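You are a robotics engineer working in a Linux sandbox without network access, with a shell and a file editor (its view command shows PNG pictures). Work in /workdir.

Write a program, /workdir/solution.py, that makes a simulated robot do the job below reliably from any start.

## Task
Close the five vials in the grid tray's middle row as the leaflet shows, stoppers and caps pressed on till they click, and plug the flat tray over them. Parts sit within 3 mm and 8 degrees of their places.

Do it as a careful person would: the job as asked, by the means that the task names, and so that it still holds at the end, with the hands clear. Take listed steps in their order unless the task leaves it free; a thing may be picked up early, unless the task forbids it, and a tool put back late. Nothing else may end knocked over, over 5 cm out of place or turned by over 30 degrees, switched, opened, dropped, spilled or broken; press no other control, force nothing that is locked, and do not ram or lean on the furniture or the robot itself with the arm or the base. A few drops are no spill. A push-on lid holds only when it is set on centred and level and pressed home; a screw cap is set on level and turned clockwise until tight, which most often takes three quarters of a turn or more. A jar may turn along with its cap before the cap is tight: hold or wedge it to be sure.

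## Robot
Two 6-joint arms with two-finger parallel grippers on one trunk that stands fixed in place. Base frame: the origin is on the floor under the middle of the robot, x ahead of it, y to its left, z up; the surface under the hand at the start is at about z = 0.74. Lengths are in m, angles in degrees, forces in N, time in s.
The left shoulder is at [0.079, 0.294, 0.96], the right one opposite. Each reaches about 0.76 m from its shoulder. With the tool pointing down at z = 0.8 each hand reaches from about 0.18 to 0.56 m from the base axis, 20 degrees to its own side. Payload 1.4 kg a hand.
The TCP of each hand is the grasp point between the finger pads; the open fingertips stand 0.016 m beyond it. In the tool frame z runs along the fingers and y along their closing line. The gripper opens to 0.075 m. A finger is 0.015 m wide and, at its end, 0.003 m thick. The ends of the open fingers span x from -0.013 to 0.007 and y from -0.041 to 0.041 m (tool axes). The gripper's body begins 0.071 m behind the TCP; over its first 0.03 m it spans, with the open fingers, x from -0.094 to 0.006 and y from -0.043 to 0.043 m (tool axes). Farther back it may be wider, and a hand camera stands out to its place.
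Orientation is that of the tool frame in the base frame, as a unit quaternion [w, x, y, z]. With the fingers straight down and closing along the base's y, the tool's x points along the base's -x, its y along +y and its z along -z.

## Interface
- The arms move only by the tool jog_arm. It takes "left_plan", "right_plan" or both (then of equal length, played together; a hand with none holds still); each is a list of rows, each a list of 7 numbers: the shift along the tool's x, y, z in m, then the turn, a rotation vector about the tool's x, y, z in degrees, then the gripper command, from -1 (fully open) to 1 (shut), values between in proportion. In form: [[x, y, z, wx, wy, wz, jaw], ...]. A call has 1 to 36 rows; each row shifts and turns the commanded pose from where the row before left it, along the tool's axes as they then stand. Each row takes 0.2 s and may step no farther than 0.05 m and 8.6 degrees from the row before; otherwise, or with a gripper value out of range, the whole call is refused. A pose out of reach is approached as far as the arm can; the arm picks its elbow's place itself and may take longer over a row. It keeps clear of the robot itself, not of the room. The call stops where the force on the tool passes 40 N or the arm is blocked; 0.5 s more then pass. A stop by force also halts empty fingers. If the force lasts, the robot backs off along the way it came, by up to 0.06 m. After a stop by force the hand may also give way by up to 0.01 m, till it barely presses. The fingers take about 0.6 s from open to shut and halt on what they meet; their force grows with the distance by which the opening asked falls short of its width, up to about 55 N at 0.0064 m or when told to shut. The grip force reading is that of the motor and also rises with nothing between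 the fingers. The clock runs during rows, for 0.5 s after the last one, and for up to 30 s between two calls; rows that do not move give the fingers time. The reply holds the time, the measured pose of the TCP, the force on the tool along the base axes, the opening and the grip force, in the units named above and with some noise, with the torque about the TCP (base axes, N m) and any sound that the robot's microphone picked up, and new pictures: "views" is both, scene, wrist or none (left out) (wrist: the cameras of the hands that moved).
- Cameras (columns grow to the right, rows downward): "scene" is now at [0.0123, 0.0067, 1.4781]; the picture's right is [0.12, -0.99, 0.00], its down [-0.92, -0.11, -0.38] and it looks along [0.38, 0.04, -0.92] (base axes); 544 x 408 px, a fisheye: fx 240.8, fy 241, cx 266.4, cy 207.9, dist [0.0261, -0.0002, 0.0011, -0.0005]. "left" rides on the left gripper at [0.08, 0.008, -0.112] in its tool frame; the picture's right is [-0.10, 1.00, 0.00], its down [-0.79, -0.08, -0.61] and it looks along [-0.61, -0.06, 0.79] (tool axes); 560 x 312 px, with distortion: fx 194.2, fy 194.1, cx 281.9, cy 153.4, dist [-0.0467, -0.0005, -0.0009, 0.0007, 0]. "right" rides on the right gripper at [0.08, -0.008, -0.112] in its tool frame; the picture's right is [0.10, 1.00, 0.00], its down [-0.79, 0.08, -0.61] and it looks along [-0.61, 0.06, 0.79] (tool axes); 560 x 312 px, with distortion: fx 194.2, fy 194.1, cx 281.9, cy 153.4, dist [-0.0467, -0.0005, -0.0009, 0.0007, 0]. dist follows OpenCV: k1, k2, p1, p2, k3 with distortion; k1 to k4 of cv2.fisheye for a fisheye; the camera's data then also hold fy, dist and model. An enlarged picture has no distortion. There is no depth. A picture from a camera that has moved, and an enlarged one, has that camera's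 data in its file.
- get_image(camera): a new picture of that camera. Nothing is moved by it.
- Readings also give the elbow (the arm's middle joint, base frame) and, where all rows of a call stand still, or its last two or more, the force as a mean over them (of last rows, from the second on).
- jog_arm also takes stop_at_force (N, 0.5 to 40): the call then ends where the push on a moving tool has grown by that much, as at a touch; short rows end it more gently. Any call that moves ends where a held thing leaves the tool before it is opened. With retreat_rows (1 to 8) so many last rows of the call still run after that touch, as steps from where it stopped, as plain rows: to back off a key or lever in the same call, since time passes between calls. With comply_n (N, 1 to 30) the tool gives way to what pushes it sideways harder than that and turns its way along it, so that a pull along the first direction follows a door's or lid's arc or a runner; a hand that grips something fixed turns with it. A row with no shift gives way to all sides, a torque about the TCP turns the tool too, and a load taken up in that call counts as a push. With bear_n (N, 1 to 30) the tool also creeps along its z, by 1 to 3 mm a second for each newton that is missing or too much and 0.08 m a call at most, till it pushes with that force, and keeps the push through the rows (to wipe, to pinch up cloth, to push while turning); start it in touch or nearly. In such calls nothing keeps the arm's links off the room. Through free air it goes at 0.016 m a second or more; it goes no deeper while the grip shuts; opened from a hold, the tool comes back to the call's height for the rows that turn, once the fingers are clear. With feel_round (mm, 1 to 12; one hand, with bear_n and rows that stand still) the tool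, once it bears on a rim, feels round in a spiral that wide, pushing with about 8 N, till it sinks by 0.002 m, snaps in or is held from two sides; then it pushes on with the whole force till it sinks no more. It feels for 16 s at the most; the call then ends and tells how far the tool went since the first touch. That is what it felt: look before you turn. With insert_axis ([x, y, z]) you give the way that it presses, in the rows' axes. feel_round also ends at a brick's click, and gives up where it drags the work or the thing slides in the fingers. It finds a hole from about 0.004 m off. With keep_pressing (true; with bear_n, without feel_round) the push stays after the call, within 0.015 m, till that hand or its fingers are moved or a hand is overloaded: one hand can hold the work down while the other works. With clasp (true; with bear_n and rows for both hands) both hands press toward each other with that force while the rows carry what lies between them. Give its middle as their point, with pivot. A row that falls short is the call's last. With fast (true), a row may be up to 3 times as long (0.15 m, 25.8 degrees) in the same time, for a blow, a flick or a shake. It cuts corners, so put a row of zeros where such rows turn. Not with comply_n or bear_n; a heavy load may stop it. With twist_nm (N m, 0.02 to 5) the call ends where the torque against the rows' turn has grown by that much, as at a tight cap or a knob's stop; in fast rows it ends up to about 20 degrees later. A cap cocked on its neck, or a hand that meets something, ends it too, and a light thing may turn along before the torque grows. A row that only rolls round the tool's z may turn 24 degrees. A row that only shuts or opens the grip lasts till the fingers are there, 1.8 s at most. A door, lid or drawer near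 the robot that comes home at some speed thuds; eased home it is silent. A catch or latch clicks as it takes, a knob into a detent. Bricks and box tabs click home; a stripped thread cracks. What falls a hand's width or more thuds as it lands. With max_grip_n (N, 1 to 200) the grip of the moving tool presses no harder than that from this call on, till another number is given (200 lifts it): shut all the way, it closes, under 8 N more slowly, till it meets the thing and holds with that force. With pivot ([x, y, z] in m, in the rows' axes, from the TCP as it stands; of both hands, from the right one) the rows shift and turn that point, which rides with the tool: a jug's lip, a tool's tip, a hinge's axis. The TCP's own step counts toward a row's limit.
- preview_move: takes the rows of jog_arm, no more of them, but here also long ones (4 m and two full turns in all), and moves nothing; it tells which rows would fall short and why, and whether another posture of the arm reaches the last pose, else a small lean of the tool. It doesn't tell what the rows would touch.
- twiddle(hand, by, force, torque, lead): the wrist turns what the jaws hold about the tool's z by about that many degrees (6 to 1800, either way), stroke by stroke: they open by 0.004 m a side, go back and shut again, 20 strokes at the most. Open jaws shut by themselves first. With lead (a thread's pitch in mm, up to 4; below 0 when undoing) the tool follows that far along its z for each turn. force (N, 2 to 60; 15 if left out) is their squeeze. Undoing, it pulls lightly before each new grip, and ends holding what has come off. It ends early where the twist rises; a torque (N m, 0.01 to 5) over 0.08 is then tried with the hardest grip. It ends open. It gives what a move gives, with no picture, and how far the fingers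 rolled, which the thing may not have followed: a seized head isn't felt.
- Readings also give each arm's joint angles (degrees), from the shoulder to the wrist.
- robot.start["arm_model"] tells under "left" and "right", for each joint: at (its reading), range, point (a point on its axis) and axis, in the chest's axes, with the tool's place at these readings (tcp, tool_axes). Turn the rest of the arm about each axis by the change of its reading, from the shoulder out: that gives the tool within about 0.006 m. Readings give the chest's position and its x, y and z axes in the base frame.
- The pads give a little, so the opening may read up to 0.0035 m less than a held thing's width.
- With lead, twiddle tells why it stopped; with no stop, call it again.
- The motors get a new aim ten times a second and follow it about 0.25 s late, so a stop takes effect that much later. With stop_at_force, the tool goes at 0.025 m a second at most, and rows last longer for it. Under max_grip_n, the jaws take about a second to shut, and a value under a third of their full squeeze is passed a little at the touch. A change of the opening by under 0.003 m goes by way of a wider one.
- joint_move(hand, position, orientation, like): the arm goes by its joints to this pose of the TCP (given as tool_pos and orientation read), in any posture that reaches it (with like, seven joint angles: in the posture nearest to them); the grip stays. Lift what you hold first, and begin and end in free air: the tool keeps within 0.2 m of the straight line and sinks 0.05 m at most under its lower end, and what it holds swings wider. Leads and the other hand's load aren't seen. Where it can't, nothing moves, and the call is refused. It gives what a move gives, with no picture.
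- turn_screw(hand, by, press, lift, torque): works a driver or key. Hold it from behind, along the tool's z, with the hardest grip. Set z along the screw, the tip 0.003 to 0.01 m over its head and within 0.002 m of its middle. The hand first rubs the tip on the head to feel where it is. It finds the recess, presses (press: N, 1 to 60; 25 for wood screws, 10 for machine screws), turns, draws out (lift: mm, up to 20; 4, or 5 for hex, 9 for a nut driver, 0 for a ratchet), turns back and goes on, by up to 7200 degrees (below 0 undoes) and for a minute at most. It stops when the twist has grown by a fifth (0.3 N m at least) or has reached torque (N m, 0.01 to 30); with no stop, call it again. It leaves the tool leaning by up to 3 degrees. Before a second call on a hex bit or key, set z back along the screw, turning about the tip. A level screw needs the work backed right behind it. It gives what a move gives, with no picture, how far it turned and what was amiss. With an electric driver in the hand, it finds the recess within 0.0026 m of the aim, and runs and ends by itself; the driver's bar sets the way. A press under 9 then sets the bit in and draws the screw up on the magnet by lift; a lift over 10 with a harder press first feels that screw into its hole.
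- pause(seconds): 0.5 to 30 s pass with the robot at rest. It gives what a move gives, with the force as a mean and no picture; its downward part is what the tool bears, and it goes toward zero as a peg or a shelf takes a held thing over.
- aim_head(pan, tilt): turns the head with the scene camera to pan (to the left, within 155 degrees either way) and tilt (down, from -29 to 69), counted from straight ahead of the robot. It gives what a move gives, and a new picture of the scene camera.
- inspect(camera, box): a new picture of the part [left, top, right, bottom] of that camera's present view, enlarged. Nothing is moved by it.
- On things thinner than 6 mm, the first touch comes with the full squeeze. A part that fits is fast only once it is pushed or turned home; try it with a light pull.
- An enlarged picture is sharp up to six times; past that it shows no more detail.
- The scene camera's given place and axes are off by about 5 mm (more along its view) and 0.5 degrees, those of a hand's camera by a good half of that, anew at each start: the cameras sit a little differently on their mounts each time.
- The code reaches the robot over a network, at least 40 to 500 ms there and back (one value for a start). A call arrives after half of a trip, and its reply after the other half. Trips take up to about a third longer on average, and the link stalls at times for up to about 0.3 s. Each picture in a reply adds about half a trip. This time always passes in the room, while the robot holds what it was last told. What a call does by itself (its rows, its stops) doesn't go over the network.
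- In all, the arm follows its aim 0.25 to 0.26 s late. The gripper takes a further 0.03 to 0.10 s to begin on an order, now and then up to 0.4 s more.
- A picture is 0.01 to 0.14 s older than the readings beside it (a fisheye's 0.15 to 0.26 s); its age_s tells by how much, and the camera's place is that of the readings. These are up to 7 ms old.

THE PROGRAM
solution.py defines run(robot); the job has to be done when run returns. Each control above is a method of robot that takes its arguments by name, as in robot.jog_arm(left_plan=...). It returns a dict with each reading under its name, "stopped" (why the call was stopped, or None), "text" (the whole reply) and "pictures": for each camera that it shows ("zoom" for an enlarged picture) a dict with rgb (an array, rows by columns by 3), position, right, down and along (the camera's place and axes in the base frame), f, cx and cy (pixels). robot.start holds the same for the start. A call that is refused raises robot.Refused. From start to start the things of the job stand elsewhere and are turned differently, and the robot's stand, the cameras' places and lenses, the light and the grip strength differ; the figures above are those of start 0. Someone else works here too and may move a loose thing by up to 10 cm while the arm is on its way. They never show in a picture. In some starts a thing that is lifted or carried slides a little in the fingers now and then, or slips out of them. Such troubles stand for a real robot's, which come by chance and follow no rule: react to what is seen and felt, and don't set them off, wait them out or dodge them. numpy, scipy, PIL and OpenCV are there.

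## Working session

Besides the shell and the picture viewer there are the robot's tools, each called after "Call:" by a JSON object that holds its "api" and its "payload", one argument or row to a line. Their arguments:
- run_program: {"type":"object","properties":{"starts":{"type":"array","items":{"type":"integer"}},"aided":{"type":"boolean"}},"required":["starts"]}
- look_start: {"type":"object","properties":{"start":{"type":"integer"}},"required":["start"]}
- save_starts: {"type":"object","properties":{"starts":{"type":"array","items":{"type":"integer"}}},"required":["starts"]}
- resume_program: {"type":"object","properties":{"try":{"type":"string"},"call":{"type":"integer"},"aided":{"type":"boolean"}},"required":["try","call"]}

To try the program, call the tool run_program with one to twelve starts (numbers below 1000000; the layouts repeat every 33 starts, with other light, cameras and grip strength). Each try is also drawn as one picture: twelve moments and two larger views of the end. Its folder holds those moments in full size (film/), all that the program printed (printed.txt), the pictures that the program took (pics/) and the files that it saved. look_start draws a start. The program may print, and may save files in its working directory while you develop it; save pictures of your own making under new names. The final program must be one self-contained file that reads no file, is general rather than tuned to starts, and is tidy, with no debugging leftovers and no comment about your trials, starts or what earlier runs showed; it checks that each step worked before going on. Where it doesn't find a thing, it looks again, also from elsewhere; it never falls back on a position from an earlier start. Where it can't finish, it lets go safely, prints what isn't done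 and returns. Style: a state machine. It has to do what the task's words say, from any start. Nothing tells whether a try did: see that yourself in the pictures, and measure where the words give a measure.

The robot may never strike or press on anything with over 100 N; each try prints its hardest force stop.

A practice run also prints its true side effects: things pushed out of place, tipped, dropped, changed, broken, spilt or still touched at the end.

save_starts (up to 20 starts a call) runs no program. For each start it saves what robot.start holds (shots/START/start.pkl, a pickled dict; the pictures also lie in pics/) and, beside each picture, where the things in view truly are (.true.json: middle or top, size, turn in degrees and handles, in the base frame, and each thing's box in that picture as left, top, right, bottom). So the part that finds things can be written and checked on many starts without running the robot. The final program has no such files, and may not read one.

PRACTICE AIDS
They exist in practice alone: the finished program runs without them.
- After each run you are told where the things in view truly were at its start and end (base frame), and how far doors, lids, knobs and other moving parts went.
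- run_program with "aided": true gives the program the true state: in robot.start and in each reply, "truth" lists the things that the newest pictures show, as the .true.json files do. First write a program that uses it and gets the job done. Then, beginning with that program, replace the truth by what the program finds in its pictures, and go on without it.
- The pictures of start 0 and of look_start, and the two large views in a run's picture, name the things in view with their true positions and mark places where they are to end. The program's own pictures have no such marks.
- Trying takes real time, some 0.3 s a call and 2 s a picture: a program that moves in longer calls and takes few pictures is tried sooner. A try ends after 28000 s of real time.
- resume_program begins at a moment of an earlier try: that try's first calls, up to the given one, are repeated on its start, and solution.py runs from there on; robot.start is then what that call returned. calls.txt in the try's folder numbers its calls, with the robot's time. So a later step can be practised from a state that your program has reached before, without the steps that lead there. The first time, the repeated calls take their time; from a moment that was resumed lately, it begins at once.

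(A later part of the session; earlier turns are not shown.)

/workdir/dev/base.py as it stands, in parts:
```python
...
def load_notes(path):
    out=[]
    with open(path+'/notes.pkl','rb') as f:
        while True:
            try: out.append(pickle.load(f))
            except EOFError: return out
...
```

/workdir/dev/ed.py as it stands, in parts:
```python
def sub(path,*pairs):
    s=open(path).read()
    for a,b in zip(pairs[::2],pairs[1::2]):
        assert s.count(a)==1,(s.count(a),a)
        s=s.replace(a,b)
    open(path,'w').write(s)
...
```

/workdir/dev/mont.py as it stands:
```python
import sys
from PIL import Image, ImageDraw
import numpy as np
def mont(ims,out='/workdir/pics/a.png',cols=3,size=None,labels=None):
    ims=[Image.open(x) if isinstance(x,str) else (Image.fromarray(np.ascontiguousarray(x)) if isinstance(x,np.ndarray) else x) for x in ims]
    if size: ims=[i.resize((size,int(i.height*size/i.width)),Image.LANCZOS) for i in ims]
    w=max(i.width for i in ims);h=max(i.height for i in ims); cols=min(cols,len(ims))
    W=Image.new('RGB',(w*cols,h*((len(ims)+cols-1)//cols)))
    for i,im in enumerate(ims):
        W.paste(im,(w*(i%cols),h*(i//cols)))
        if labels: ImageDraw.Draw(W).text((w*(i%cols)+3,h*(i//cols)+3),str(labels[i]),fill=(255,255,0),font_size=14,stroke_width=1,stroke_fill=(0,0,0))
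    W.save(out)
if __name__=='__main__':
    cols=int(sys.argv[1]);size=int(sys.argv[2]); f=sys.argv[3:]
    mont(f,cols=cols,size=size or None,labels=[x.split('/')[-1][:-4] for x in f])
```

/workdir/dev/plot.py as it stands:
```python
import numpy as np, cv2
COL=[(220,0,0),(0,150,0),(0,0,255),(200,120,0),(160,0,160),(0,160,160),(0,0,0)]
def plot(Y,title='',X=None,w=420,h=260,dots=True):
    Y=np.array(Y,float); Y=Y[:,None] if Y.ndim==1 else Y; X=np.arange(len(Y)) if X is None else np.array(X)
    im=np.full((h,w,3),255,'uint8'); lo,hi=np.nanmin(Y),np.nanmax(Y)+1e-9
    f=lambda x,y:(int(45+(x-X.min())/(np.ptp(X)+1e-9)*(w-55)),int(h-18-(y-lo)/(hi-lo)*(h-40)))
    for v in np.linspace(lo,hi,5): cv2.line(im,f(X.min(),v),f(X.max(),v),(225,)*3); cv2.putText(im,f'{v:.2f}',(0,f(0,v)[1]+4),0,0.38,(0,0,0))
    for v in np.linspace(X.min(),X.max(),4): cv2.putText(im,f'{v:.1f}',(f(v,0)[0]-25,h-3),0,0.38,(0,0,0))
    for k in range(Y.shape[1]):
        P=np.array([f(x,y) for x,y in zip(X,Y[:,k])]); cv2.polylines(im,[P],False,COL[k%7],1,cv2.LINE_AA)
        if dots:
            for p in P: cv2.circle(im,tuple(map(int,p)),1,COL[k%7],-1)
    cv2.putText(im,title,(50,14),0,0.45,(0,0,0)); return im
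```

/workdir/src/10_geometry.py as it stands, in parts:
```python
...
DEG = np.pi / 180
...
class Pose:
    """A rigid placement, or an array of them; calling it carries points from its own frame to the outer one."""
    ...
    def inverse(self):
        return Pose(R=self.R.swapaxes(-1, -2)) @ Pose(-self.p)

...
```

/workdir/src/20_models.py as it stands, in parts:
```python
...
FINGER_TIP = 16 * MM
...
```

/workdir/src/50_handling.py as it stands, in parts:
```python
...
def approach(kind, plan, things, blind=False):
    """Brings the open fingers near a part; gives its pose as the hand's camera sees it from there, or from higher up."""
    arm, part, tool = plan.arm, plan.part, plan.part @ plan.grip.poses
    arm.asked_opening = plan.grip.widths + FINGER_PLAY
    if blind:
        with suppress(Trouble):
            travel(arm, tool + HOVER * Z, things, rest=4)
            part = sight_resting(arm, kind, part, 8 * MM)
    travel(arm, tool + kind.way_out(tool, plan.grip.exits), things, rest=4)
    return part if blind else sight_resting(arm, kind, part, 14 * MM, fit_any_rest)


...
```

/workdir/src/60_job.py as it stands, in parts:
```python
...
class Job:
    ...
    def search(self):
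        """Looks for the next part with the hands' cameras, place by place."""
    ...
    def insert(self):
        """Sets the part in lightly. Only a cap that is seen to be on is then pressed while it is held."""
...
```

```bash
cd /workdir && cat src/40_planning.py
```

```text
# ---------------------------------------------------------------- routes and grips

ROOMY = 60 * MM
GRAZE = 5 * MM
HOVER = 55 * MM


def clearance(balls, things, most=ROOMY):
    """The least gap, up to `most`, between each set of balls and the things."""
    centres, radii = balls[..., :3], balls[..., 3]
    low, high = (centres - radii[..., None]).min(1) - most, (centres + radii[..., None]).max(1) + most
    gaps = np.full(len(balls), most)
    for shape, pose in things:
        corners = pose(shape.points)
        near = ((low < corners.max(0)) & (high > corners.min(0))).all(1)
        gaps[near] = np.minimum(gaps[near], (shape.distance(pose.inverse(centres[near])) - radii[near]).min(1))
    return gaps


def headroom(balls):
    return (balls[..., 2] - balls[..., 3]).min(1) - TABLE


def raised(arm, angles, level):
    """The angles that have the tool at least at that level, and no nearer the arm's base than need be."""
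    tool = arm.model.tool(angles)
    pulls = np.outer(np.r_[0:0.2:0.015, 0:-0.1:-0.02], unit((arm.base - tool.p) * [1, 1, 0]))
    options = arm.model.solve(tool + pulls + Z * max(level - tool.p[2], 0))
    return next(iter(options[slack(options) >= min(slack(angles) - 1e-3, 0)]), angles)


def find_route(arm, goal, things, hand, margin):
    """The lowest way to `goal` that keeps `margin` from all things but near its ends, else the least tight one."""
    ends, routes = (arm.angles, arm.angles_for(goal)), []
    levels = TABLE + np.array([0, 0.09, 0.12, 0.15, 0.19, 0.25, 0.33])
    detours = ((0, 0), (0.3, 0), (0, 0.05), (0, -0.05), (0.6, 0))
    for (lift, swing), level, inward in itertools.product(detours, levels, (0, 0.25)):
        first, last = (raised(arm, end + [swing, 0, 0, 0, 0, 0], level) for end in ends)
        middles = np.linspace(first, last, 5)[1:4] if lift else np.array([first + last]) / 2
        middles = (middles + [0, -inward - lift, inward, 0, 0, 0]).clip(LOWEST_ANGLES, HIGHEST_ANGLES)
        corners = np.array([ends[0], first, *(raised(arm, middle, level) for middle in middles), last, ends[1]])
        angles = np.concatenate([np.linspace(a, b, 2 + int(abs(b - a).max() / DEG))
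                                 for a, b in zip(corners, corners[1:])])
        balls = arm.model.balls(angles, hand)
        way = np.r_[0, np.cumsum(norm(np.diff(balls[..., :3], axis=0)).max(1))]
        gaps = np.minimum(clearance(balls, things), headroom(balls))
        wanted = np.minimum(margin, np.minimum(gaps[0] + 0.2 * way, gaps[-1] + 0.2 * (way[-1] - way)))
        routes.append(((wanted - gaps).max(), angles, way, gaps))
        if routes[-1][0] < 2 * MM:
            break
    _, angles, way, gaps = min(routes, key=lambda route: route[0])
    if gaps.min() < min(0, gaps[0], gaps[-1]) - 2 * MM:
        raise Trouble(f"there is no free way for the {arm.side} arm")
    paces = np.clip(0.55 * minimum_filter1d(gaps, 7), 7 * MM, 30 * MM)
    rows = np.r_[0, np.cumsum(np.diff(way) / paces[1:])]
    marks = np.linspace(0, rows[-1], 2 + int(rows[-1]))[1:]
    return [(each, 45 * MM) for each in np.stack([np.interp(marks, rows, joint) for joint in angles.T], 1)]


def travel(arm, goal, things, load=NO_LOAD, margin=22 * MM, rest=2):
    hand = np.r_[hand_balls(max(arm.opening, arm.asked_opening)), load]
    arm.follow(find_route(arm, goal, things, hand, margin), rest)


def parking_pose(arm, things, load):
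    """The pose nearest the arm's own place, out of the head's sight, in which its load touches nothing."""
    out, roll = combinations([0, 0.05, 0.1], both_ways(90 * DEG, 15 * DEG))
    tools = arm.park @ spun(Z, roll) + np.outer(out, unit(arm.park.p - arm.base))
    return tools[clearance(placed(tools, load), things).argmax()]


def lookouts(arm, points, things, margin, random):
    """Joint angles, of many kinds, at which the hand is in free air and its camera has most of the points in sight."""
    count, middle = 4000, points.mean(0)
    heading, pitch, roll = random.uniform([-50, 0, -75], [50, 70, 75], (count, 3)).T * DEG
    tools = leaning(bearing(middle - arm.base) + heading, pitch) @ spun(Z, roll)
    tools += middle - (tools @ arm.mount @ Pose(random.uniform([-0.08, -0.09, 0.16], [0.08, 0.02, 0.3], (count, 3)))).p
    angles = arm.model.solve(tools)
    tools, angles = tools[slack(angles) > 5 * DEG], angles[slack(angles) > 5 * DEG]
    view = View(arm.lens, arm.mount)
    for slab in finger_slabs(FULLY_OPEN, MM):
        view.mask(slab)
    balls = arm.model.balls(angles, hand_balls(FULLY_OPEN))
    return angles[(view.shows(view.project(tools.inverse(points))).mean(1) > 0.8)
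                  & (unit(tools(arm.mount.p) - middle)[:, 2] > 0.45)
                  & (np.minimum(clearance(balls, things), headroom(balls)) >= margin)]


def is_hidden(arm, tools, targets, things):
    """For each pose of the tool, whether the things hide its target from the hand's camera."""
    sight = np.linspace(tools(arm.mount.p), targets, 20, axis=1)[:, 2:-2]
    return clearance(np.insert(sight, 3, 4 * MM, axis=2), things, MM) < 0


def awkwardness(arm, tools, targets, opening, things):
    """Grows as the joints near their ends, as the hand nears the things, and where these hide the targets;
    infinite where a pose cannot be taken."""
    costs, hand = np.full(len(tools), np.inf), hand_balls(opening)
    angles = arm.model.solve(tools)
    able = np.flatnonzero(slack(angles) > 0)
    balls = arm.model.balls(angles[able], hand)
    able, balls = able[headroom(balls) > 0], balls[headroom(balls) > 0]
    gaps = np.minimum(clearance(balls, things, 25 * MM), headroom(balls[:, np.flatnonzero(hand[:, 2] < -30 * MM)]))
    able, gaps = able[gaps > -GRAZE], gaps[gaps > -GRAZE]
    costs[able] = (6 * np.exp(-gaps / (5 * MM)) + 12 * (gaps < 0) + 3 * np.exp(-slack(angles[able]) / (8 * DEG))
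                   + 8 * is_hidden(arm, tools[able], targets[able], things))
    return costs


def pressing_pose(arm, tip, target, things):
    """An easy pose, not far from the present one, that has the tip of the closed fingers at the target."""
    tools = leaning(*combinations(np.arange(-120, 121, 5) * DEG, np.arange(10, 51, 2.5) * DEG)) @ Pose(-tip) + target
    costs = awkwardness(arm, tools, tools.p, 0, things) + 6 * norm(arm.pose.step_to(tools)[:, 3:])
    costs[slack(arm.model.solve(tools + Z * -30 * MM)) < 0] = np.inf
    if not np.isfinite(costs.min()):
        raise Trouble(f"the {arm.side} arm cannot press there")
    return tools[costs.argmin()]


# A pose of a part, and where that is. For each arm and grip: the cost, and the best of the part's like poses.
Stop = namedtuple("Stop", "place costs parts")
# Who takes the part, from where and how; then where it goes: to a seat, given by its number, or to one of two others.
Plan = namedtuple("Plan", "cost arm part grip target place")
ON_TABLE, IN_THE_AIR = "table", "air"
NO_PLAN = Plan(np.inf, None, None, None, None, None)


class Planner:
    """Chooses arm and grip for parts of one kind; where no one grip will do, by way of the table or other hand."""
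    EASY = 7.0
    LEANS = (18, 100)         # a small part that is put down at these tilts comes to stand upright, or to lie

    def __init__(self, scene, kind, seats, arms, troubles, regrips):
        self.scene, self.kind, self.seats, self.arms, self.grips = scene, kind, seats, arms, kind.grips
        self.random = np.random.default_rng(troubles + 100 * (regrips // 3))
        self.noise, self.regrip_cost = 0.5 * troubles, 3.0 + regrips

    def stop(self, pose, things, place=ON_TABLE, allowed=True):
        grips, parts = self.grips, pose @ self.kind.turns
        tools = parts[None] @ grips.poses[:, None]
        tips, way_out = tools(FINGER_TIP * Z), self.kind.way_out(tools, grips.exits[:, None])
        noise = self.noise * self.random.random((len(self.arms), len(grips.poses), len(parts)))
        costs = np.where(allowed, noise, np.inf)
        lifted = tools + Z * {ON_TABLE: 40 * MM, IN_THE_AIR: 0}.get(place, HOVER - self.kind.home)
        for arm, own in zip(self.arms, costs):
            own[slack(arm.model.solve(lifted)) < -2 * DEG] = np.inf
            for each, width in itertools.product((tools, tools + way_out), np.unique(grips.widths)):
                some = np.isfinite(own) & (grips.widths == width)[:, None]
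                own[some] += awkwardness(arm, each[some], tips[some], width + FINGER_PLAY, things) / 2
        return Stop(place, costs.min(2), parts[costs.argmin(2)])

    def seat_stops(self):
        """A hand that leans back, or is nearly level, guides a small part badly into its seat."""
        poses = self.scene.tray @ Pose(HOLES + Z * self.kind.home)
        poor = (self.kind in SMALL_PARTS) & (self.grips.poses.axis @ leaning(0, 18 * DEG).axis < np.cos(35 * DEG))
        stops = [self.stop(poses[seat], self.scene.without(poses.p[seat]), seat) for seat in self.seats]
        return [stop._replace(costs=stop.costs + 10 * poor) for stop in stops]

    def offer(self, arm, part, grip, things):
        """The stop at which the other arm takes the part from this one."""
        body = arm.body(part @ grip.poses, grip.widths + FINGER_PLAY)
        return self.stop(part, things + [body], IN_THE_AIR, [[[each is not arm]] for each in self.arms])

    def leg(self, take, give, onward=0.0):
        """The best plan in which one arm keeps one grip."""
        costs = take.costs + self.grips.costs + give.costs + onward
        best = arm, grip = np.unravel_index(costs.argmin(), costs.shape)
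        return Plan(costs[best], self.arms[arm], take.parts[best], self.grips.only(grip), give.parts[best], give.place)

    def free_places(self, things, tilts):
        """Random poses in which the part could lie on the table; for the cover, also poses on its stand."""
        count, chart, rests = 3000, self.scene.map, Pose.stack([self.kind.resting(tilt) for tilt in tilts])
        poses = spun(Z, self.random.uniform(0, 2 * np.pi, count)) @ rests[self.random.integers(len(rests), size=count)]
        poses += self.random.uniform([0.25, -0.4, TABLE], [0.62, 0.4, TABLE], (count, 3))
        balls = placed(poses, self.kind.shape.balls)
        on_table = chart.value(cv2.erode(chart.top, np.ones((61, 61))), balls[..., :3] * [1, 1, 0] + Z * TABLE).all(1)
        stands = [pose @ COVER_ON_STAND for shape, pose in things if shape is STAND and self.kind is COVERS]
        return [*poses[on_table][clearance(balls[on_table], things, 20 * MM) >= 20 * MM][:60],
                *(pose @ Pose(X * self.random.uniform(-15, 15) * MM) for pose in stands)]

    def hand_overs(self, take, onward, things):
        """Plans that hold the cover out for the other hand, in random poses between the arms."""
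        for *middle, yaw, roll in self.random.uniform([0.33, -0.1, 0.88, 0, 0], [0.5, 0.1, 0.98, 7, 7], (60, 5)):
            pose = spun(Z, yaw) @ spun(X, roll) @ Pose(-SLAB.centre) + middle
            plan = self.leg(take, self.stop(pose, things, IN_THE_AIR, np.isfinite(take.costs)[..., None]))
            if np.isfinite(plan.cost) and clearance(placed(pose[None], COVER.balls), things) > 40 * MM:
                offer = self.offer(plan.arm, plan.target, plan.grip, things)
                yield plan._replace(cost=plan.cost + self.regrip_cost + (offer.costs + self.grips.costs + onward).min())

    def first_leg(self, plan, take, give, things):
        """The given plan or, if that is awkward and they are better, the first of several legs."""
        stops = []
        for patience in range(5):
            if plan.cost < self.EASY + 2.5 * patience:
                break
            tilts = self.kind.rests if patience > 1 and np.isinf(plan.cost) else self.kind.rests[:-1]
            if patience and self.kind in SMALL_PARTS:
                tilts += self.LEANS
            stops += [self.stop(pose, things) for pose in self.free_places(things, tilts)]
            costs, onward = np.reshape([stop.costs for stop in stops], (-1, *give.costs.shape)), give.costs
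            for _ in range(3):
                values = (costs + self.grips.costs + onward).min((1, 2), initial=100) + self.regrip_cost
                onward = np.minimum(onward, (costs + values[:, None, None]).min(0, initial=np.inf))
            others = self.hand_overs(take, onward, things) if self.kind is COVERS else ()
            plan = min([plan, *map(partial(self.leg, take), stops, values), *others], key=lambda each: each.cost)
        if not np.isfinite(plan.cost):
            raise Trouble(f"no way is found to move the {self.kind.name}")
        return plan

    def fetch(self, parts):
        """The next move, given the loose parts' poses."""
        takes, gives = [self.stop(pose, self.scene.without(pose.p)) for pose in parts], self.seat_stops()
        plans = [[self.leg(take, give) for give in gives] for take in takes]
        costs = np.array([[plan.cost for plan in row] for row in plans]).clip(0, 2 * self.EASY)
        costs += [[min(take.costs.min(), 20) / 100] for take in takes]
        part, seat = min(zip(*linear_sum_assignment(costs)), key=costs.__getitem__)
        return self.first_leg(plans[part][seat], takes[part], gives[seat], self.scene.without(parts[part].p))

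    def take_over(self, arm, grip):
        """The other arm's move with the part that this one holds out."""
        take, give = self.offer(arm, arm.pose @ grip.poses.inverse, grip, self.scene.things), self.seat_stops()[0]
        return self.first_leg(self.leg(take, give), take, give, self.scene.things)

    def put_away(self, arm, grip, may_keep):
        """The way to a new grip on the held part or, if that is very awkward, to a seat in the old one."""
        self.grips += grip.only(None)
        give = self.seat_stops()[0]
        take = Stop(None, np.full(give.costs.shape, np.inf), give.parts)
        take.costs[self.arms.index(arm), -1] = 0
        return self.first_leg(self.leg(take, give, 12 if may_keep else np.inf), take, give, self.scene.things)
```

```bash
cd /workdir/dev && cat job.py env.py ed.py build.sh smoke.py; ls ../runs | tail -70 | tr '\n' ' '; ls ../runs/037_start58 | head -20; df -h /workdir | tail -1
```

```text
"""load(run,n,state): a pickled job, with the current src"""
from env import *
import env,gzip,pickle
class _R: pass
def load(run,n,state):
    class U(pickle.Unpickler):
        def persistent_load(s,i):
            if isinstance(i,tuple): m=TableMap.__new__(TableMap); m.__dict__.update(i[1]); return m
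            return _R if i=='robot' else getattr(env,i)
    with gzip.open(f'runs/{run}/job_{n}_{state}.pkl','rb') as f: return U(f).load()
def name(shape): return next((n for n,v in vars(env).items() if v is shape),'clutter')
import sys,glob; sys.path.insert(0,'/workdir/dev')
import os; os.chdir("/workdir"); os.path.exists("pics/a.png") and os.remove("pics/a.png")
from base import load_log,quat_R
from mont import mont
from plot import plot
for _f in sorted(glob.glob('/workdir/src/*.py')): exec(compile(open(_f).read(),_f,'exec'))
np.set_printoptions(suppress=True,precision=int(os.environ.get("P",1)),linewidth=200)
def draw(v,pts,col=(255,0,0),im=None,k=1):
    if im is None: im=cv2.resize(v.rgb.astype('uint8'),None,fx=k,fy=k,interpolation=cv2.INTER_CUBIC)
    for p in (v.project(pts)+.5)*k-.5:
        if abs(p).max()<1e4: cv2.circle(im,(int(round(p[0])),int(round(p[1]))),1,col,-1)
    return im
def extra(r):
    return [l for l in r['text'].split('\n') if not l.startswith(('t:','left_','right_','chest','head pan')) and 'allow a turn' not in l and 'times; it has' not in l]
from base import load_notes
def matches(run,**o):
    L=load_log('runs/'+run)
    for w,d in load_notes('runs/'+run):
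        if w!='match' or any(d[k] not in o[k].split(',') for k in o): continue
        v=View(list(L[d['n']][2]['pictures'].values())[0],Pose(*d['cam'])); v.tool=Pose(*d['tool'])
        v.clear=np.unpackbits(d['clear'])[:v.clear.size].reshape(v.clear.shape)
        yield v,Pose(*d['guess']),Pose(*d['pose']),d
def sub(path,*pairs):
    s=open(path).read()
    for a,b in zip(pairs[::2],pairs[1::2]):
        assert s.count(a)==1,(s.count(a),a)
        s=s.replace(a,b)
    open(path,'w').write(s)
def between(path,a,b,new):
    s=open(path).read(); i=s.index(a); j=s.index(b,i) if b else len(s)
    open(path,'w').write(s[:i]+new+s[j:])
#!/bin/bash
cd /workdir; cat src/*.py > solution.py
if [ -n "$1" ]; then cat dev/exp_head.py "$@" >> solution.py; fi
python3 -m py_compile solution.py
"""replays a logged run's replies into the built solution till the calls differ"""
import runpy,sys,os,tempfile,numpy as np
sys.path.insert(0,'/workdir/dev')
from base import load_log
L=load_log('/workdir/runs/'+(sys.argv[1] if len(sys.argv)>1 else '016_start4')); N=int(sys.argv[2]) if len(sys.argv)>2 else 60
os.chdir(tempfile.mkdtemp())
class Stop(BaseException): pass
class R:
    start=L[0][2]; i=0
    class Refused(Exception): pass
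    def __getattr__(s,n):
        def f(**k):
            s.i+=1
            while s.i<len(L) and L[s.i][0]!=n: s.i+=1
            if s.i>=min(N,len(L)): raise Stop
            r=dict(L[s.i][2]); r['pictures']={c:{**p,'rgb':p['rgb']} for c,p in r['pictures'].items()}; return r
        return f
g=runpy.run_path('/workdir/solution.py')
try: g['run'](R())
except Stop: print('smoke ok')
G=g['run'].__globals__
if '_load' in G:
    import glob; j=G['_load'](sorted(glob.glob('job_*'),key=os.path.getmtime)[-1]); print(j.arms[0].give(np.zeros(3),np.array([0,0,-1.5]))*1e3, os.popen('du -sh .').read())
029_start2 029_start3 029_start4 029_start5 029_start7 030_start13 030_start4 031_start1 031_start33 031_start34 031_start36 031_start38 031_start40 031_start41 031_start42 031_start43 031_start46 031_start47 031_start49 032_start20 032_start21 032_start22 032_start23 032_start24 032_start25 032_start26 032_start27 032_start28 032_start29 032_start30 032_start31 033_start35 033_start37 034_start19 035_start39 035_start45 035_start48 035_start51 035_start66 035_start67 035_start69 035_start74 035_start75 035_start76 035_start79 035_start82 036_start100 036_start102 036_start107 036_start108 036_start112 036_start115 036_start52 036_start55 036_start70 036_start71 036_start81 036_start99 037_start44 037_start50 037_start53 037_start54 037_start56 037_start57 037_start58 037_start59 037_start60 037_start61 037_start73 037_start80 calls.txt
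film
film.png
job_0_survey.pkl
job_1019_survey.pkl
job_1028_choose.pkl
job_1028_pick.pkl
job_1037_carry.pkl
job_1040_align.pkl
job_1066_survey.pkl
job_106_survey.pkl
job_1075_choose.pkl
job_1075_pick.pkl
job_1085_carry.pkl
job_1088_align.pkl
job_1123_survey.pkl
job_1132_choose.pkl
job_1132_pick.pkl
job_1143_hand_over.pkl
job_115_choose.pkl
/dev/vda        252G   31G   52G  38% /
```

```bash
cd /workdir/dev && export OMP_NUM_THREADS=1 OPENBLAS_NUM_THREADS=1 && cat > t70.py <<'EOF'
"""depth of the part in the fingers (vs. plan) against number of insert attempts; from printed.txt + notes"""
import sys,re,glob,pickle,numpy as np
sys.path.insert(0,'/workdir/dev')
from env import *
R=[]
for run in sorted(r for p in ('032','035','037') for r in glob.glob('runs/'+p+'_*')):
    T=open(run+'/printed.txt').read()
    N={d['n']:d for w,d in load_notes(run) if w=='match' and d['fn']=='sight_held'}
    for blk in re.split(r'(?m)^(?=   plan )',T)[1:]:
        ins=re.findall(r'(?m)^#(\d+) t=\d+ INSERT (\w+)',blk)
        p=re.search(r'plan (\w)\w+ seat (\S+) cost (\S+).*slant (\d+) \[(.*?)\]',blk)
        if not ins or not p or ins[0][1]=='cover': continue
        n0=int(ins[0][0]); ns=[n for n in N if n0-6<=n<=n0]
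        if not ns: continue
        d=N[max(ns)]; held=Pose(*d['tool']).inverse@Pose(*d['pose'])
        planned=np.array(p[5].split(),float)
        tip=held.inverse(FINGER_TIP*Z)*1e3
        R.append((run[5:],n0,ins[0][1],int(p[4]),(held.inverse.p*1e3-planned),180-held.tilt/DEG,len(ins),'PRESS' in blk))
pickle.dump(R,open('cache/t70.pkl','wb'))
for k in ('vial','stopper','cap'):
    S=[r for r in R if r[2]==k]; dz=np.array([r[4][2] for r in S]); n=np.array([r[6] for r in S])
    print(k,len(S),np.percentile(dz,[0,2,10,50,90,98,100]))
    for a,b in ((-9,-3),(-3,-2),(-2,-1),(-1,0),(0,1),(1,2),(2,9)):
        m=(dz>=a)&(dz<b); print('   ',a,b,m.sum(),'retries',sorted(n[m&(n>1)]))
EOF
python3 t70.py
```

```text
vial 180 [-5.  -3.6 -1.8 -0.6  0.5  1.1  1.6]
    -9 -3 5 retries [np.int64(5)]
    -3 -2 7 retries []
    -2 -1 48 retries []
    -1 0 74 retries []
    0 1 39 retries []
    1 2 7 retries [np.int64(2)]
    2 9 0 retries []
stopper 181 [-4.6 -3.6 -2.4 -0.9  0.2  0.7  1.1]
    -9 -3 9 retries [np.int64(6), np.int64(8)]
    -3 -2 14 retries [np.int64(3), np.int64(6)]
    -2 -1 59 retries [np.int64(2), np.int64(2), np.int64(2), np.int64(2)]
    -1 0 72 retries [np.int64(2), np.int64(2), np.int64(2), np.int64(2), np.int64(2), np.int64(2), np.int64(2)]
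    0 1 26 retries [np.int64(2), np.int64(4)]
    1 2 1 retries []
    2 9 0 retries []
cap 182 [-3.3 -2.8 -1.4 -0.   1.   2.3  6.6]
    -9 -3 3 retries [np.int64(3)]
    -3 -2 7 retries [np.int64(4)]
    -2 -1 16 retries []
    -1 0 65 retries [np.int64(2), np.int64(2), np.int64(2), np.int64(2), np.int64(2), np.int64(3), np.int64(8), np.int64(8)]
    0 1 72 retries [np.int64(2), np.int64(2), np.int64(2), np.int64(2), np.int64(2), np.int64(2), np.int64(8), np.int64(8)]
    1 2 14 retries []
    2 9 5 retries [np.int64(2)]
```

```bash
cd /workdir && export OMP_NUM_THREADS=1 OPENBLAS_NUM_THREADS=1 && python3 - <<'EOF'
import sys; sys.path.insert(0,'dev')
from ed import sub
sub('src/50_handling.py','''"""Brings the open fingers near a part; gives its pose as the hand's camera sees it from there, or from higher up."""''','''"""Brings the open fingers near a part; gives its pose as the hand's camera sees it from there or from above."""''')
EOF
awk 'length>120' src/*.py; dev/build.sh dev/trace.py && python3 dev/smoke.py 031_start43 30 | tail -5
```

```text
   learn 14.8 0.1
   learn 3.7 1.1
smoke ok
[ 0.8 -0.1 -1.8 -2.8 -0.9  0. ] 3.7M	.
```

Call:
{"api": "run_program", "payload": {
  "starts": [89,133,68,62,63,64,72,78,84,88,103,104]
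}}

```text
start 89: the program ran to its end; ended at 1334 s after 1039 calls; force stops 0; side effects: none; picture: runs/038_start89/film.png
truly, at the start (base frame, m): long white grid tray middle [0.55, 0.023, 0.754], turned -84.0 degrees; powder vial middle [0.506, 0.249, 0.764], turned 147.0 degrees; powder vial middle [0.337, 0.278, 0.764], turned -95.0 degrees; powder vial middle [0.427, -0.007, 0.764], turned -115.0 degrees; powder vial middle [0.482, 0.354, 0.764], turned -48.0 degrees; powder vial middle [0.388, 0.255, 0.764], turned -152.0 degrees; flat white cover tray middle [0.655, -0.271, 0.778], turned 158.0 degrees; long grey stopper middle [0.442, 0.134, 0.746], turned -123.0 degrees; blue vial cap middle [0.662, -0.046, 0.747], turned 134.0 degrees; long grey stopper middle [0.429, 0.086, 0.746], turned 160.0 degrees; blue vial cap middle [0.351, 0.007, 0.747], turned 73.0 degrees; long grey stopper middle [0.665, 0.133, 0.746], turned 22.0 degrees; blue vial cap middle [0.462, -0.325, 0.747], turned 162.0 degrees; long grey stopper middle [0.478, -0.157, 0.746], turned 36.0 degrees; blue vial cap middle [0.379, 0.054, 0.747], turned -99.0 degrees; long grey stopper middle [0.361, 0.145, 0.746], turned 98.0 degrees
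truly, at the end (base frame, m): long white grid tray middle [0.551, 0.022, 0.754], turned -84.0 degrees; powder vial middle [0.556, -0.021, 0.776], turned 66.0 degrees; powder vial middle [0.551, 0.022, 0.776], turned -159.0 degrees; powder vial middle [0.56, -0.065, 0.776], turned -161.0 degrees; powder vial middle [0.547, 0.066, 0.776], turned -132.0 degrees; powder vial middle [0.542, 0.109, 0.776], turned -156.0 degrees; flat white cover tray middle [0.551, 0.022, 0.791], turned -84.0 degrees; agar dish middle [0.425, -0.495, 0.746], turned 90.0 degrees; agar dish middle [0.425, -0.425, 0.746], turned 90.0 degrees; agar dish middle [0.5, -0.53, 0.746], turned 90.0 degrees; agar dish middle [0.5, -0.46, 0.746], turned 90.0 degrees
                                                                                                                                                                                                                                                                                                                                                                                                                                                                                                                                                                                                                                                                                                                                                                                                                                                                                                                                                                                                                                                                                                                                                                                                                                                                                                                                                                                                                                                                                                                                                                                                                                                                                                                     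                                                                                                                                                                                                                                                                                                                                                                                                                                                                                                                                                                                                                                                                                                                             
END; [3 3 3 3 3]; True; {'pick': 17, 'insert': 17, 'press': 5, 'search': 1, 'hand_over': 1}; #337 pick: ('the stopper is not where it was seen')

start 133: the program ran to its end; ended at 1583 s after 1138 calls; force stops 1, the hardest at 40 N; side effects: none; picture: runs/038_start133/film.png
truly, at the start (base frame, m): long white grid tray middle [0.569, -0.024, 0.754], turned -90.0 degrees; powder vial middle [0.621, 0.235, 0.764], turned -11.0 degrees; powder vial middle [0.395, 0.147, 0.764], turned -109.0 degrees; powder vial middle [0.654, 0.302, 0.764], turned 175.0 degrees; powder vial middle [0.421, -0.058, 0.764], turned 81.0 degrees; powder vial middle [0.438, 0.307, 0.764], turned 167.0 degrees; flat white cover tray middle [0.637, -0.34, 0.767], turned -166.0 degrees; long grey stopper middle [0.458, 0.005, 0.746], turned 61.0 degrees; blue vial cap middle [0.45, -0.127, 0.747], turned 97.0 degrees; long grey stopper middle [0.47, 0.182, 0.746], turned -36.0 degrees; blue vial cap middle [0.707, -0.218, 0.747], turned 100.0 degrees; long grey stopper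 middle [0.369, 0.013, 0.746], turned 157.0 degrees; blue vial cap middle [0.443, 0.057, 0.747], turned -70.0 degrees; long grey stopper middle [0.475, -0.065, 0.746], turned -121.0 degrees; blue vial cap middle [0.439, -0.175, 0.747], turned -164.0 degrees; long grey stopper middle [0.577, 0.167, 0.746], turned -154.0 degrees
truly, at the end (base frame, m): long white grid tray middle [0.571, -0.025, 0.754], turned -89.0 degrees; powder vial middle [0.571, -0.024, 0.776], turned -34.0 degrees; powder vial middle [0.572, -0.069, 0.776], turned -148.0 degrees; powder vial middle [0.57, 0.018, 0.776], turned 174.0 degrees; powder vial middle [0.573, -0.113, 0.776], turned 123.0 degrees; powder vial middle [0.57, 0.062, 0.776], turned 64.0 degrees; flat white cover tray middle [0.571, -0.026, 0.791], turned -89.0 degrees; blue vial cap middle [0.57, 0.018, 0.8], turned 77.0 degrees; blue vial cap middle [0.573, -0.113, 0.8], turned 118.0 degrees; blue vial cap middle [0.571, -0.024, 0.8], turned -20.0 degrees; blue vial cap middle [0.572, -0.069, 0.8], turned -174.0 degrees; blue vial cap middle [0.57, 0.062, 0.8], turned 107.0 degrees; agar dish middle [0.425, -0.545, 0.746], turned 90.0 degrees; agar dish middle [0.425, -0.475, 0.746], turned 90.0 degrees; agar dish middle [0.5, -0.58, 0.746], turned 90.0 degrees; agar dish middle [0.5, -0.51, 0.746], turned 90.0 degrees
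                                                                                                                                                                                                                                                                                                                                                                                                                                                                                                                                                                                                                                                                                                                                                                                                                                                                                                                                                                                                                                                                                                                                                                                                                                                                                                                                                                                                                                                                                                                                                                                                                                                                                                                                                                                                                                                                                                                                                                                                                                                                                                                                                                                                                                                                                                                                                                                               
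END; [3 3 3 3 3]; True; {'pick': 18, 'insert': 18, 'press': 5, 'search': 1, 'set_down': 2}; #965 pick: ('the right arm stopped short (stopped in row 4 (right hand): the force on the tool passed i

start 68: the program ran to its end; ended at 1475 s after 1040 calls; force stops 0; side effects: none; picture: runs/038_start68/film.png
truly, at the start (base frame, m): long white grid tray middle [0.618, 0.019, 0.754], turned 90.0 degrees; powder vial middle [0.518, 0.204, 0.764], turned -33.0 degrees; powder vial middle [0.493, 0.085, 0.764], turned -110.0 degrees; powder vial middle [0.498, -0.019, 0.764], turned -65.0 degrees; powder vial middle [0.442, 0.208, 0.764], turned -113.0 degrees; powder vial middle [0.452, 0.132, 0.764], turned 18.0 degrees; flat white cover tray middle [0.64, -0.275, 0.779], turned 0.0 degrees; long grey stopper middle [0.435, 0.296, 0.746], turned -118.0 degrees; blue vial cap middle [0.518, 0.15, 0.747], turned -21.0 degrees; long grey stopper middle [0.367, 0.097, 0.746], turned -47.0 degrees; blue vial cap middle [0.668, -0.359, 0.747], turned -131.0 degrees; long grey stopper middle [0.395, 0.205, 0.746], turned -175.0 degrees; blue vial cap middle [0.492, -0.085, 0.747], turned 2.0 degrees; long grey stopper middle [0.571, 0.203, 0.746], turned -89.0 degrees; blue vial cap middle [0.464, -0.307, 0.747], turned -141.0 degrees; long grey stopper middle [0.432, 0.056, 0.746], turned 134.0 degrees
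truly, at the end (base frame, m): long white grid tray middle [0.622, 0.022, 0.754], turned 90.0 degrees; powder vial middle [0.622, 0.065, 0.776], turned 27.0 degrees; powder vial middle [0.622, -0.022, 0.776], turned -151.0 degrees; powder vial middle [0.622, -0.066, 0.776], turned -45.0 degrees; powder vial middle [0.622, 0.109, 0.776], turned 179.0 degrees; powder vial middle [0.622, 0.021, 0.776], turned 64.0 degrees; flat white cover tray middle [0.622, 0.022, 0.791], turned 90.0 degrees; blue vial cap middle [0.622, 0.109, 0.8], turned -81.0 degrees; blue vial cap middle [0.622, -0.066, 0.8], turned -103.0 degrees; blue vial cap middle [0.622, 0.065, 0.8], turned -19.0 degrees; blue vial cap middle [0.622, -0.022, 0.8], turned -132.0 degrees; blue vial cap middle [0.622, 0.021, 0.8], turned -125.0 degrees; agar dish middle [0.475, -0.545, 0.746], turned 90.0 degrees; agar dish middle [0.475, -0.475, 0.746], turned 90.0 degrees
                                                                                                                                                                                                                                                                                                                                                                                                                                                                                                                                                                                                                                                                                                                                                                                                                                                                                                                                                                                                                                                                                                                                                                                                                                                                                                                                                                                                                                                                                                           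                                                                                                                                                                                                                                                                                                                                                                                                                                                                                                                                                                                                                                                                                                                                                                                                                                                                                                                                                                                                          
END; [3 3 3 3 3]; True; {'pick': 17, 'insert': 16, 'press': 5, 'set_down': 1}

start 62: the program ran to its end; ended at 1506 s after 1000 calls; force stops 0; side effects: none; picture: runs/038_start62/film.png
truly, at the start (base frame, m): long white grid tray middle [0.583, -0.002, 0.754], turned -94.0 degrees; powder vial middle [0.444, 0.238, 0.764], turned 25.0 degrees; powder vial middle [0.404, 0.324, 0.764], turned -76.0 degrees; powder vial middle [0.476, 0.344, 0.764], turned -17.0 degrees; powder vial middle [0.419, 0.177, 0.764], turned -24.0 degrees; powder vial middle [0.39, 0.046, 0.764], turned -46.0 degrees; flat white cover tray middle [0.458, -0.209, 0.774], turned 88.0 degrees; long grey stopper middle [0.567, 0.252, 0.746], turned -10.0 degrees; blue vial cap middle [0.392, -0.076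, 0.747], turned 10.0 degrees; long grey stopper middle [0.618, 0.168, 0.746], turned -84.0 degrees; blue vial cap middle [0.352, -0.319, 0.747], turned -66.0 degrees; long grey stopper middle [0.612, 0.238, 0.746], turned -3.0 degrees; long grey stopper middle [0.341, 0.123, 0.746], turned -22.0 degrees; blue vial cap middle [0.47, 0.026, 0.747], turned -21.0 degrees; long grey stopper middle [0.392, -0.259, 0.746], turned -121.0 degrees; blue vial cap middle [0.345, -0.169, 0.747], turned 25.0 degrees
truly, at the end (base frame, m): long white grid tray middle [0.583, -0.002, 0.754], turned -94.0 degrees; powder vial middle [0.583, -0.002, 0.776], turned 64.0 degrees; powder vial middle [0.587, 0.041, 0.776], turned -4.0 degrees; powder vial middle [0.59, 0.085, 0.776], turned -92.0 degrees; powder vial middle [0.581, -0.046, 0.776], turned -79.0 degrees; powder vial middle [0.578, -0.09, 0.776], turned -16.0 degrees; flat white cover tray middle [0.584, -0.002, 0.791], turned 86.0 degrees; blue vial cap middle [0.587, 0.041, 0.8], turned -44.0 degrees; long grey stopper middle [0.583, -0.002, 0.798], turned -29.0 degrees; blue vial cap middle [0.578, -0.09, 0.8], turned -89.0 degrees; blue vial cap middle [0.583, -0.002, 0.8], turned 74.0 degrees; blue vial cap middle [0.581, -0.046, 0.8], turned 26.0 degrees; blue vial cap middle [0.59, 0.085, 0.8], turned 61.0 degrees; agar dish middle [0.425, -0.495, 0.746], turned 90.0 degrees; agar dish middle [0.425, -0.425, 0.746], turned 90.0 degrees; agar dish middle [0.5, -0.53, 0.746], turned 90.0 degrees
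                                                                                                                                                                                                                                                                                                                                                                                                                                                                                                                                                                                                                                                                                                                                                                                                                                                                                                                                                                                                                                                                                                                                                                                                                                                                                                                                                                                                                                                                                                                                                                                                                                                                                                                                                                                                                                                                                                                                                                                                                                                                                                                                                                                                                                                                                                                                                                                                                                                                                   
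END; [3 3 3 3 3]; True; {'pick': 17, 'insert': 16, 'press': 5}; #670 pick: ('the cap is not where it was seen')

start 63: the program ran to its end; ended at 1405 s after 1003 calls; force stops 0; side effects: none; picture: runs/038_start63/film.png
truly, at the start (base frame, m): long white grid tray middle [0.552, 0.011, 0.754], turned -87.0 degrees; powder vial middle [0.553, 0.299, 0.764], turned 47.0 degrees; powder vial middle [0.696, 0.404, 0.764], turned 135.0 degrees; powder vial middle [0.318, 0.219, 0.764], turned -147.0 degrees; powder vial middle [0.485, 0.398, 0.764], turned 176.0 degrees; powder vial middle [0.589, 0.227, 0.764], turned -165.0 degrees; flat white cover tray middle [0.54, -0.175, 0.779], turned 0.0 degrees; long grey stopper middle [0.491, 0.273, 0.746], turned 76.0 degrees; blue vial cap middle [0.368, 0.059, 0.747], turned 152.0 degrees; long grey stopper middle [0.395, 0.235, 0.746], turned 159.0 degrees; blue vial cap middle [0.351, 0.113, 0.747], turned 174.0 degrees; long grey stopper middle [0.398, 0.325, 0.746], turned -110.0 degrees; blue vial cap middle [0.396, -0.091, 0.747], turned -169.0 degrees; long grey stopper middle [0.423, 0.055, 0.746], turned 165.0 degrees; long grey stopper middle [0.322, -0.013, 0.746], turned 178.0 degrees; blue vial cap middle [0.366, -0.214, 0.747], turned 152.0 degrees
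truly, at the end (base frame, m): long white grid tray middle [0.552, 0.011, 0.754], turned -87.0 degrees; powder vial middle [0.553, 0.01, 0.776], turned 57.0 degrees; powder vial middle [0.558, -0.077, 0.776], turned 105.0 degrees; powder vial middle [0.555, -0.032, 0.776], turned -141.0 degrees; powder vial middle [0.548, 0.099, 0.776], turned 81.0 degrees; powder vial middle [0.551, 0.054, 0.776], turned 145.0 degrees; flat white cover tray middle [0.553, 0.012, 0.791], turned 93.0 degrees; blue vial cap middle [0.548, 0.099, 0.8], turned 176.0 degrees; blue vial cap middle [0.558, -0.077, 0.8], turned 169.0 degrees; blue vial cap middle [0.551, 0.054, 0.8], turned -176.0 degrees; blue vial cap middle [0.555, -0.032, 0.8], turned 26.0 degrees; blue vial cap middle [0.553, 0.01, 0.8], turned 93.0 degrees; agar dish middle [0.375, -0.445, 0.746], turned 90.0 degrees; agar dish middle [0.375, -0.375, 0.746], turned 90.0 degrees; agar dish middle [0.45, -0.48, 0.746], turned 90.0 degrees; agar dish middle [0.45, -0.41, 0.746], turned 90.0 degrees
                                                                                                                                                                                                                                                                                                                                                                                                                                                                                                                                                                                                                                                                                                                                                                                                                                                                                                                                                                                                                                                                                                                                                                                                                                                                                                                                                                                        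                                                                                                                                                                                                                                                                                                                                                                                                                                                                                                                                                                                                                                                                                                                                                                                                                                                                                                                                                                                                                                                                                          
END; [3 3 3 3 3]; True; {'pick': 17, 'insert': 16, 'press': 5}; #294 pick: ('the vial is not where it was seen')

start 64: the program ran to its end; ended at 1406 s after 989 calls; force stops 0; side effects: none; picture: runs/038_start64/film.png
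truly, at the start (base frame, m): long white grid tray middle [0.424, 0.181, 0.754], turned -70.0 degrees; powder vial middle [0.426, 0.376, 0.764], turned 50.0 degrees; powder vial middle [0.327, 0.366, 0.764], turned -45.0 degrees; powder vial middle [0.315, 0.416, 0.764], turned -119.0 degrees; powder vial middle [0.476, 0.4, 0.764], turned -169.0 degrees; powder vial middle [0.225, 0.334, 0.764], turned 34.0 degrees; flat white cover tray middle [0.595, -0.109, 0.757], turned -3.0 degrees; long grey stopper middle [0.521, 0.417, 0.746], turned -48.0 degrees; blue vial cap middle [0.41, -0.079, 0.747], turned -58.0 degrees; long grey stopper middle [0.284, 0.053, 0.746], turned -95.0 degrees; blue vial cap middle [0.256, -0.054, 0.747], turned 22.0 degrees; long grey stopper middle [0.266, 0.013, 0.746], turned -173.0 degrees; blue vial cap middle [0.252, 0.168, 0.747], turned -137.0 degrees; long grey stopper middle [0.238, 0.059, 0.746], turned 33.0 degrees; blue vial cap middle [0.291, -0.118, 0.747], turned -33.0 degrees; long grey stopper middle [0.33, -0.047, 0.746], turned -133.0 degrees
truly, at the end (base frame, m): long white grid tray middle [0.425, 0.181, 0.754], turned -70.0 degrees; powder vial middle [0.425, 0.18, 0.776], turned -108.0 degrees; powder vial middle [0.455, 0.098, 0.776], turned 122.0 degrees; powder vial middle [0.41, 0.222, 0.776], turned 52.0 degrees; powder vial middle [0.44, 0.139, 0.776], turned -159.0 degrees; powder vial middle [0.395, 0.263, 0.776], turned -94.0 degrees; flat white cover tray middle [0.424, 0.181, 0.791], turned -70.0 degrees; blue vial cap middle [0.44, 0.139, 0.8], turned -118.0 degrees; blue vial cap middle [0.425, 0.18, 0.8], turned 82.0 degrees; blue vial cap middle [0.455, 0.098, 0.8], turned -177.0 degrees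; blue vial cap middle [0.41, 0.222, 0.8], turned -12.0 degrees; blue vial cap middle [0.395, 0.263, 0.8], turned -97.0 degrees; agar dish middle [0.325, -0.445, 0.746], turned 90.0 degrees; agar dish middle [0.325, -0.375, 0.746], turned 90.0 degrees; agar dish middle [0.4, -0.48, 0.746], turned 90.0 degrees; agar dish middle [0.4, -0.41, 0.746], turned 90.0 degrees
                                                                                                                                                                                                                                                                                                                                                                                                                                                                                                                                                                                                                                                                                                                                                                                                                                                                                                                                                                                                                                                                                                                                                                                                                                                                                                                                                                                                                                                                                                                                                                                                                                                                                                                                                                                                                                                                                                                                                                                                                                                                                                              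                                                                                                                                                                                                                                                                                                                                                                                                      
END; [3 3 3 3 3]; True; {'pick': 16, 'insert': 19, 'press': 4, 'hand_over': 1}

start 72: the program ran to its end; ended at 1325 s after 1033 calls; force stops 0; side effects: none; picture: runs/038_start72/film.png
truly, at the start (base frame, m): long white grid tray middle [0.591, 0.09, 0.754], turned -87.0 degrees; powder vial middle [0.612, 0.31, 0.764], turned 156.0 degrees; powder vial middle [0.551, 0.329, 0.764], turned 94.0 degrees; powder vial middle [0.369, 0.322, 0.764], turned 137.0 degrees; powder vial middle [0.556, 0.274, 0.764], turned 27.0 degrees; powder vial middle [0.466, 0.169, 0.764], turned -49.0 degrees; flat white cover tray middle [0.58, -0.142, 0.779], turned -172.0 degrees; long grey stopper middle [0.504, 0.419, 0.746], turned 134.0 degrees; blue vial cap middle [0.455, 0.101, 0.747], turned 129.0 degrees; long grey stopper middle [0.406, 0.223, 0.746], turned 143.0 degrees; blue vial cap middle [0.324, 0.153, 0.747], turned -120.0 degrees; long grey stopper middle [0.429, 0.298, 0.746], turned 117.0 degrees; blue vial cap middle [0.471, 0.002, 0.747], turned 81.0 degrees; long grey stopper middle [0.403, 0.149, 0.746], turned 156.0 degrees; blue vial cap middle [0.358, -0.115, 0.747], turned 43.0 degrees; long grey stopper middle [0.396, -0.049, 0.746], turned 50.0 degrees
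truly, at the end (base frame, m): long white grid tray middle [0.592, 0.09, 0.754], turned -87.0 degrees; powder vial middle [0.597, 0.002, 0.776], turned 108.0 degrees; powder vial middle [0.588, 0.178, 0.776], turned 138.0 degrees; powder vial middle [0.59, 0.133, 0.776], turned -3.0 degrees; powder vial middle [0.595, 0.045, 0.776], turned 59.0 degrees; powder vial middle [0.592, 0.089, 0.776], turned -98.0 degrees; flat white cover tray middle [0.592, 0.089, 0.791], turned -87.0 degrees; blue vial cap middle [0.595, 0.045, 0.8], turned 68.0 degrees; blue vial cap middle [0.59, 0.133, 0.8], turned 123.0 degrees; blue vial cap middle [0.588, 0.178, 0.8], turned 114.0 degrees; blue vial cap middle [0.592, 0.089, 0.8], turned 15.0 degrees; blue vial cap middle [0.597, 0.002, 0.8], turned -145.0 degrees; agar dish middle [0.425, -0.445, 0.746], turned 90.0 degrees; agar dish middle [0.425, -0.375, 0.746], turned 90.0 degrees; agar dish middle [0.5, -0.48, 0.746], turned 90.0 degrees; agar dish middle [0.5, -0.41, 0.746], turned 90.0 degrees
                                                                                                                                                                                                                                                                                                                                                                                                                                                                                                                                                                                                                                                                                                                                                                                                                                                                                                                                                                                                                                                                                                                                                                                                                                                                                                                                                                                               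                                                                                                                                                                                                                                                                                                                                                                                                                                                                                                                                                                                                                                                                                                                                                                                                                                                                                                                                                                                                                                                                    
END; [3 3 3 3 3]; True; {'pick': 17, 'insert': 17, 'press': 5, 'hand_over': 1}; #652 pick: ('the cap is not where it was seen')

start 78: the program ran to its end; ended at 1593 s after 1128 calls; force stops 0; side effects: none; picture: runs/038_start78/film.png
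truly, at the start (base frame, m): long white grid tray middle [0.579, -0.013, 0.754], turned 96.0 degrees; powder vial middle [0.603, 0.217, 0.764], turned 27.0 degrees; powder vial middle [0.444, 0.266, 0.764], turned -172.0 degrees; powder vial middle [0.408, -0.003, 0.764], turned 108.0 degrees; powder vial middle [0.613, 0.272, 0.764], turned 133.0 degrees; powder vial middle [0.631, 0.166, 0.764], turned 79.0 degrees; flat white cover tray middle [0.59, -0.225, 0.779], turned 0.0 degrees; long grey stopper middle [0.434, 0.357, 0.746], turned 20.0 degrees; blue vial cap middle [0.397, 0.273, 0.747], turned -139.0 degrees; long grey stopper middle [0.431, -0.051, 0.746], turned 92.0 degrees; blue vial cap middle [0.356, -0.115, 0.747], turned 132.0 degrees; long grey stopper middle [0.631, 0.334, 0.746], turned -86.0 degrees; blue vial cap middle [0.43, -0.118, 0.747], turned 20.0 degrees; long grey stopper middle [0.346, 0.006, 0.746], turned -59.0 degrees; blue vial cap middle [0.401, -0.227, 0.747], turned -124.0 degrees; long grey stopper middle [0.458, 0.195, 0.746], turned 61.0 degrees
truly, at the end (base frame, m): long white grid tray middle [0.58, -0.01, 0.754], turned 96.0 degrees; powder vial middle [0.585, -0.053, 0.776], turned 65.0 degrees; powder vial middle [0.571, 0.077, 0.776], turned -159.0 degrees; powder vial middle [0.59, -0.097, 0.776], turned 44.0 degrees; powder vial middle [0.576, 0.034, 0.776], turned -170.0 degrees; powder vial middle [0.581, -0.01, 0.776], turned 88.0 degrees; flat white cover tray middle [0.58, -0.01, 0.791], turned 96.0 degrees; blue vial cap middle [0.571, 0.077, 0.8], turned 86.0 degrees; blue vial cap middle [0.576, 0.034, 0.8], turned 98.0 degrees; blue vial cap middle [0.59, -0.097, 0.8], turned 117.0 degrees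; blue vial cap middle [0.585, -0.053, 0.8], turned 2.0 degrees; blue vial cap middle [0.581, -0.01, 0.8], turned -141.0 degrees; agar dish middle [0.425, -0.495, 0.746], turned 90.0 degrees; agar dish middle [0.425, -0.425, 0.746], turned 90.0 degrees; agar dish middle [0.5, -0.53, 0.746], turned 90.0 degrees; agar dish middle [0.5, -0.46, 0.746], turned 90.0 degrees
                                                                                                                                                                                                                                                                                                                                                                                                                                                                                                                                                                                                                                                                                                                                                                                                                                                                                                                                                                                                                                                                                                                                                                                                                                                                                                                                                                                                                                                                                                                                                                                                                                                                                                                                                                                                                                                                                                                                                                                                                                                                                                             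                                                                                                                                                                                                                                                                                                                                                 
END; [3 3 3 3 3]; True; {'pick': 16, 'insert': 20, 'press': 5, 'hand_over': 3}; #1051 align: ('the cover has turned in the fingers')

start 84: the program ran to its end; ended at 1426 s after 983 calls; force stops 0; side effects: none; picture: runs/038_start84/film.png
truly, at the start (base frame, m): long white grid tray middle [0.51, 0.04, 0.754], turned -92.0 degrees; powder vial middle [0.611, 0.065, 0.764], turned 167.0 degrees; powder vial middle [0.38, 0.223, 0.764], turned 159.0 degrees; powder vial middle [0.381, 0.318, 0.764], turned -102.0 degrees; powder vial middle [0.521, 0.279, 0.764], turned 151.0 degrees; powder vial middle [0.501, 0.214, 0.764], turned -64.0 degrees; flat white cover tray middle [0.567, -0.211, 0.779], turned 165.0 degrees; long grey stopper middle [0.322, 0.016, 0.746], turned -31.0 degrees; blue vial cap middle [0.324, 0.188, 0.747], turned -160.0 degrees; long grey stopper middle [0.274, 0.136, 0.746], turned -138.0 degrees; blue vial cap middle [0.342, 0.063, 0.747], turned -117.0 degrees; long grey stopper middle [0.389, 0.138, 0.746], turned 79.0 degrees; blue vial cap middle [0.555, -0.315, 0.747], turned -179.0 degrees; long grey stopper middle [0.612, 0.133, 0.746], turned -147.0 degrees; blue vial cap middle [0.369, -0.021, 0.747], turned -96.0 degrees; long grey stopper middle [0.277, 0.243, 0.746], turned 7.0 degrees
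truly, at the end (base frame, m): long white grid tray middle [0.51, 0.04, 0.754], turned -92.0 degrees; powder vial middle [0.507, -0.048, 0.776], turned -148.0 degrees; powder vial middle [0.511, 0.039, 0.776], turned -172.0 degrees; powder vial middle [0.513, 0.083, 0.776], turned -102.0 degrees; powder vial middle [0.509, -0.003, 0.776], turned 79.0 degrees; powder vial middle [0.515, 0.128, 0.776], turned -36.0 degrees; flat white cover tray middle [0.511, 0.041, 0.791], turned -92.0 degrees; blue vial cap middle [0.515, 0.128, 0.8], turned -91.0 degrees; blue vial cap middle [0.507, -0.048, 0.8], turned -91.0 degrees; blue vial cap middle [0.513, 0.083, 0.8], turned 171.0 degrees; long grey stopper middle [0.509, -0.003, 0.798], turned -5.0 degrees; blue vial cap middle [0.511, 0.039, 0.8], turned 7.0 degrees; agar dish middle [0.375, -0.495, 0.746], turned 90.0 degrees; agar dish middle [0.375, -0.425, 0.746], turned 90.0 degrees; agar dish middle [0.45, -0.53, 0.746], turned 90.0 degrees; agar dish middle [0.45, -0.46, 0.746], turned 90.0 degrees
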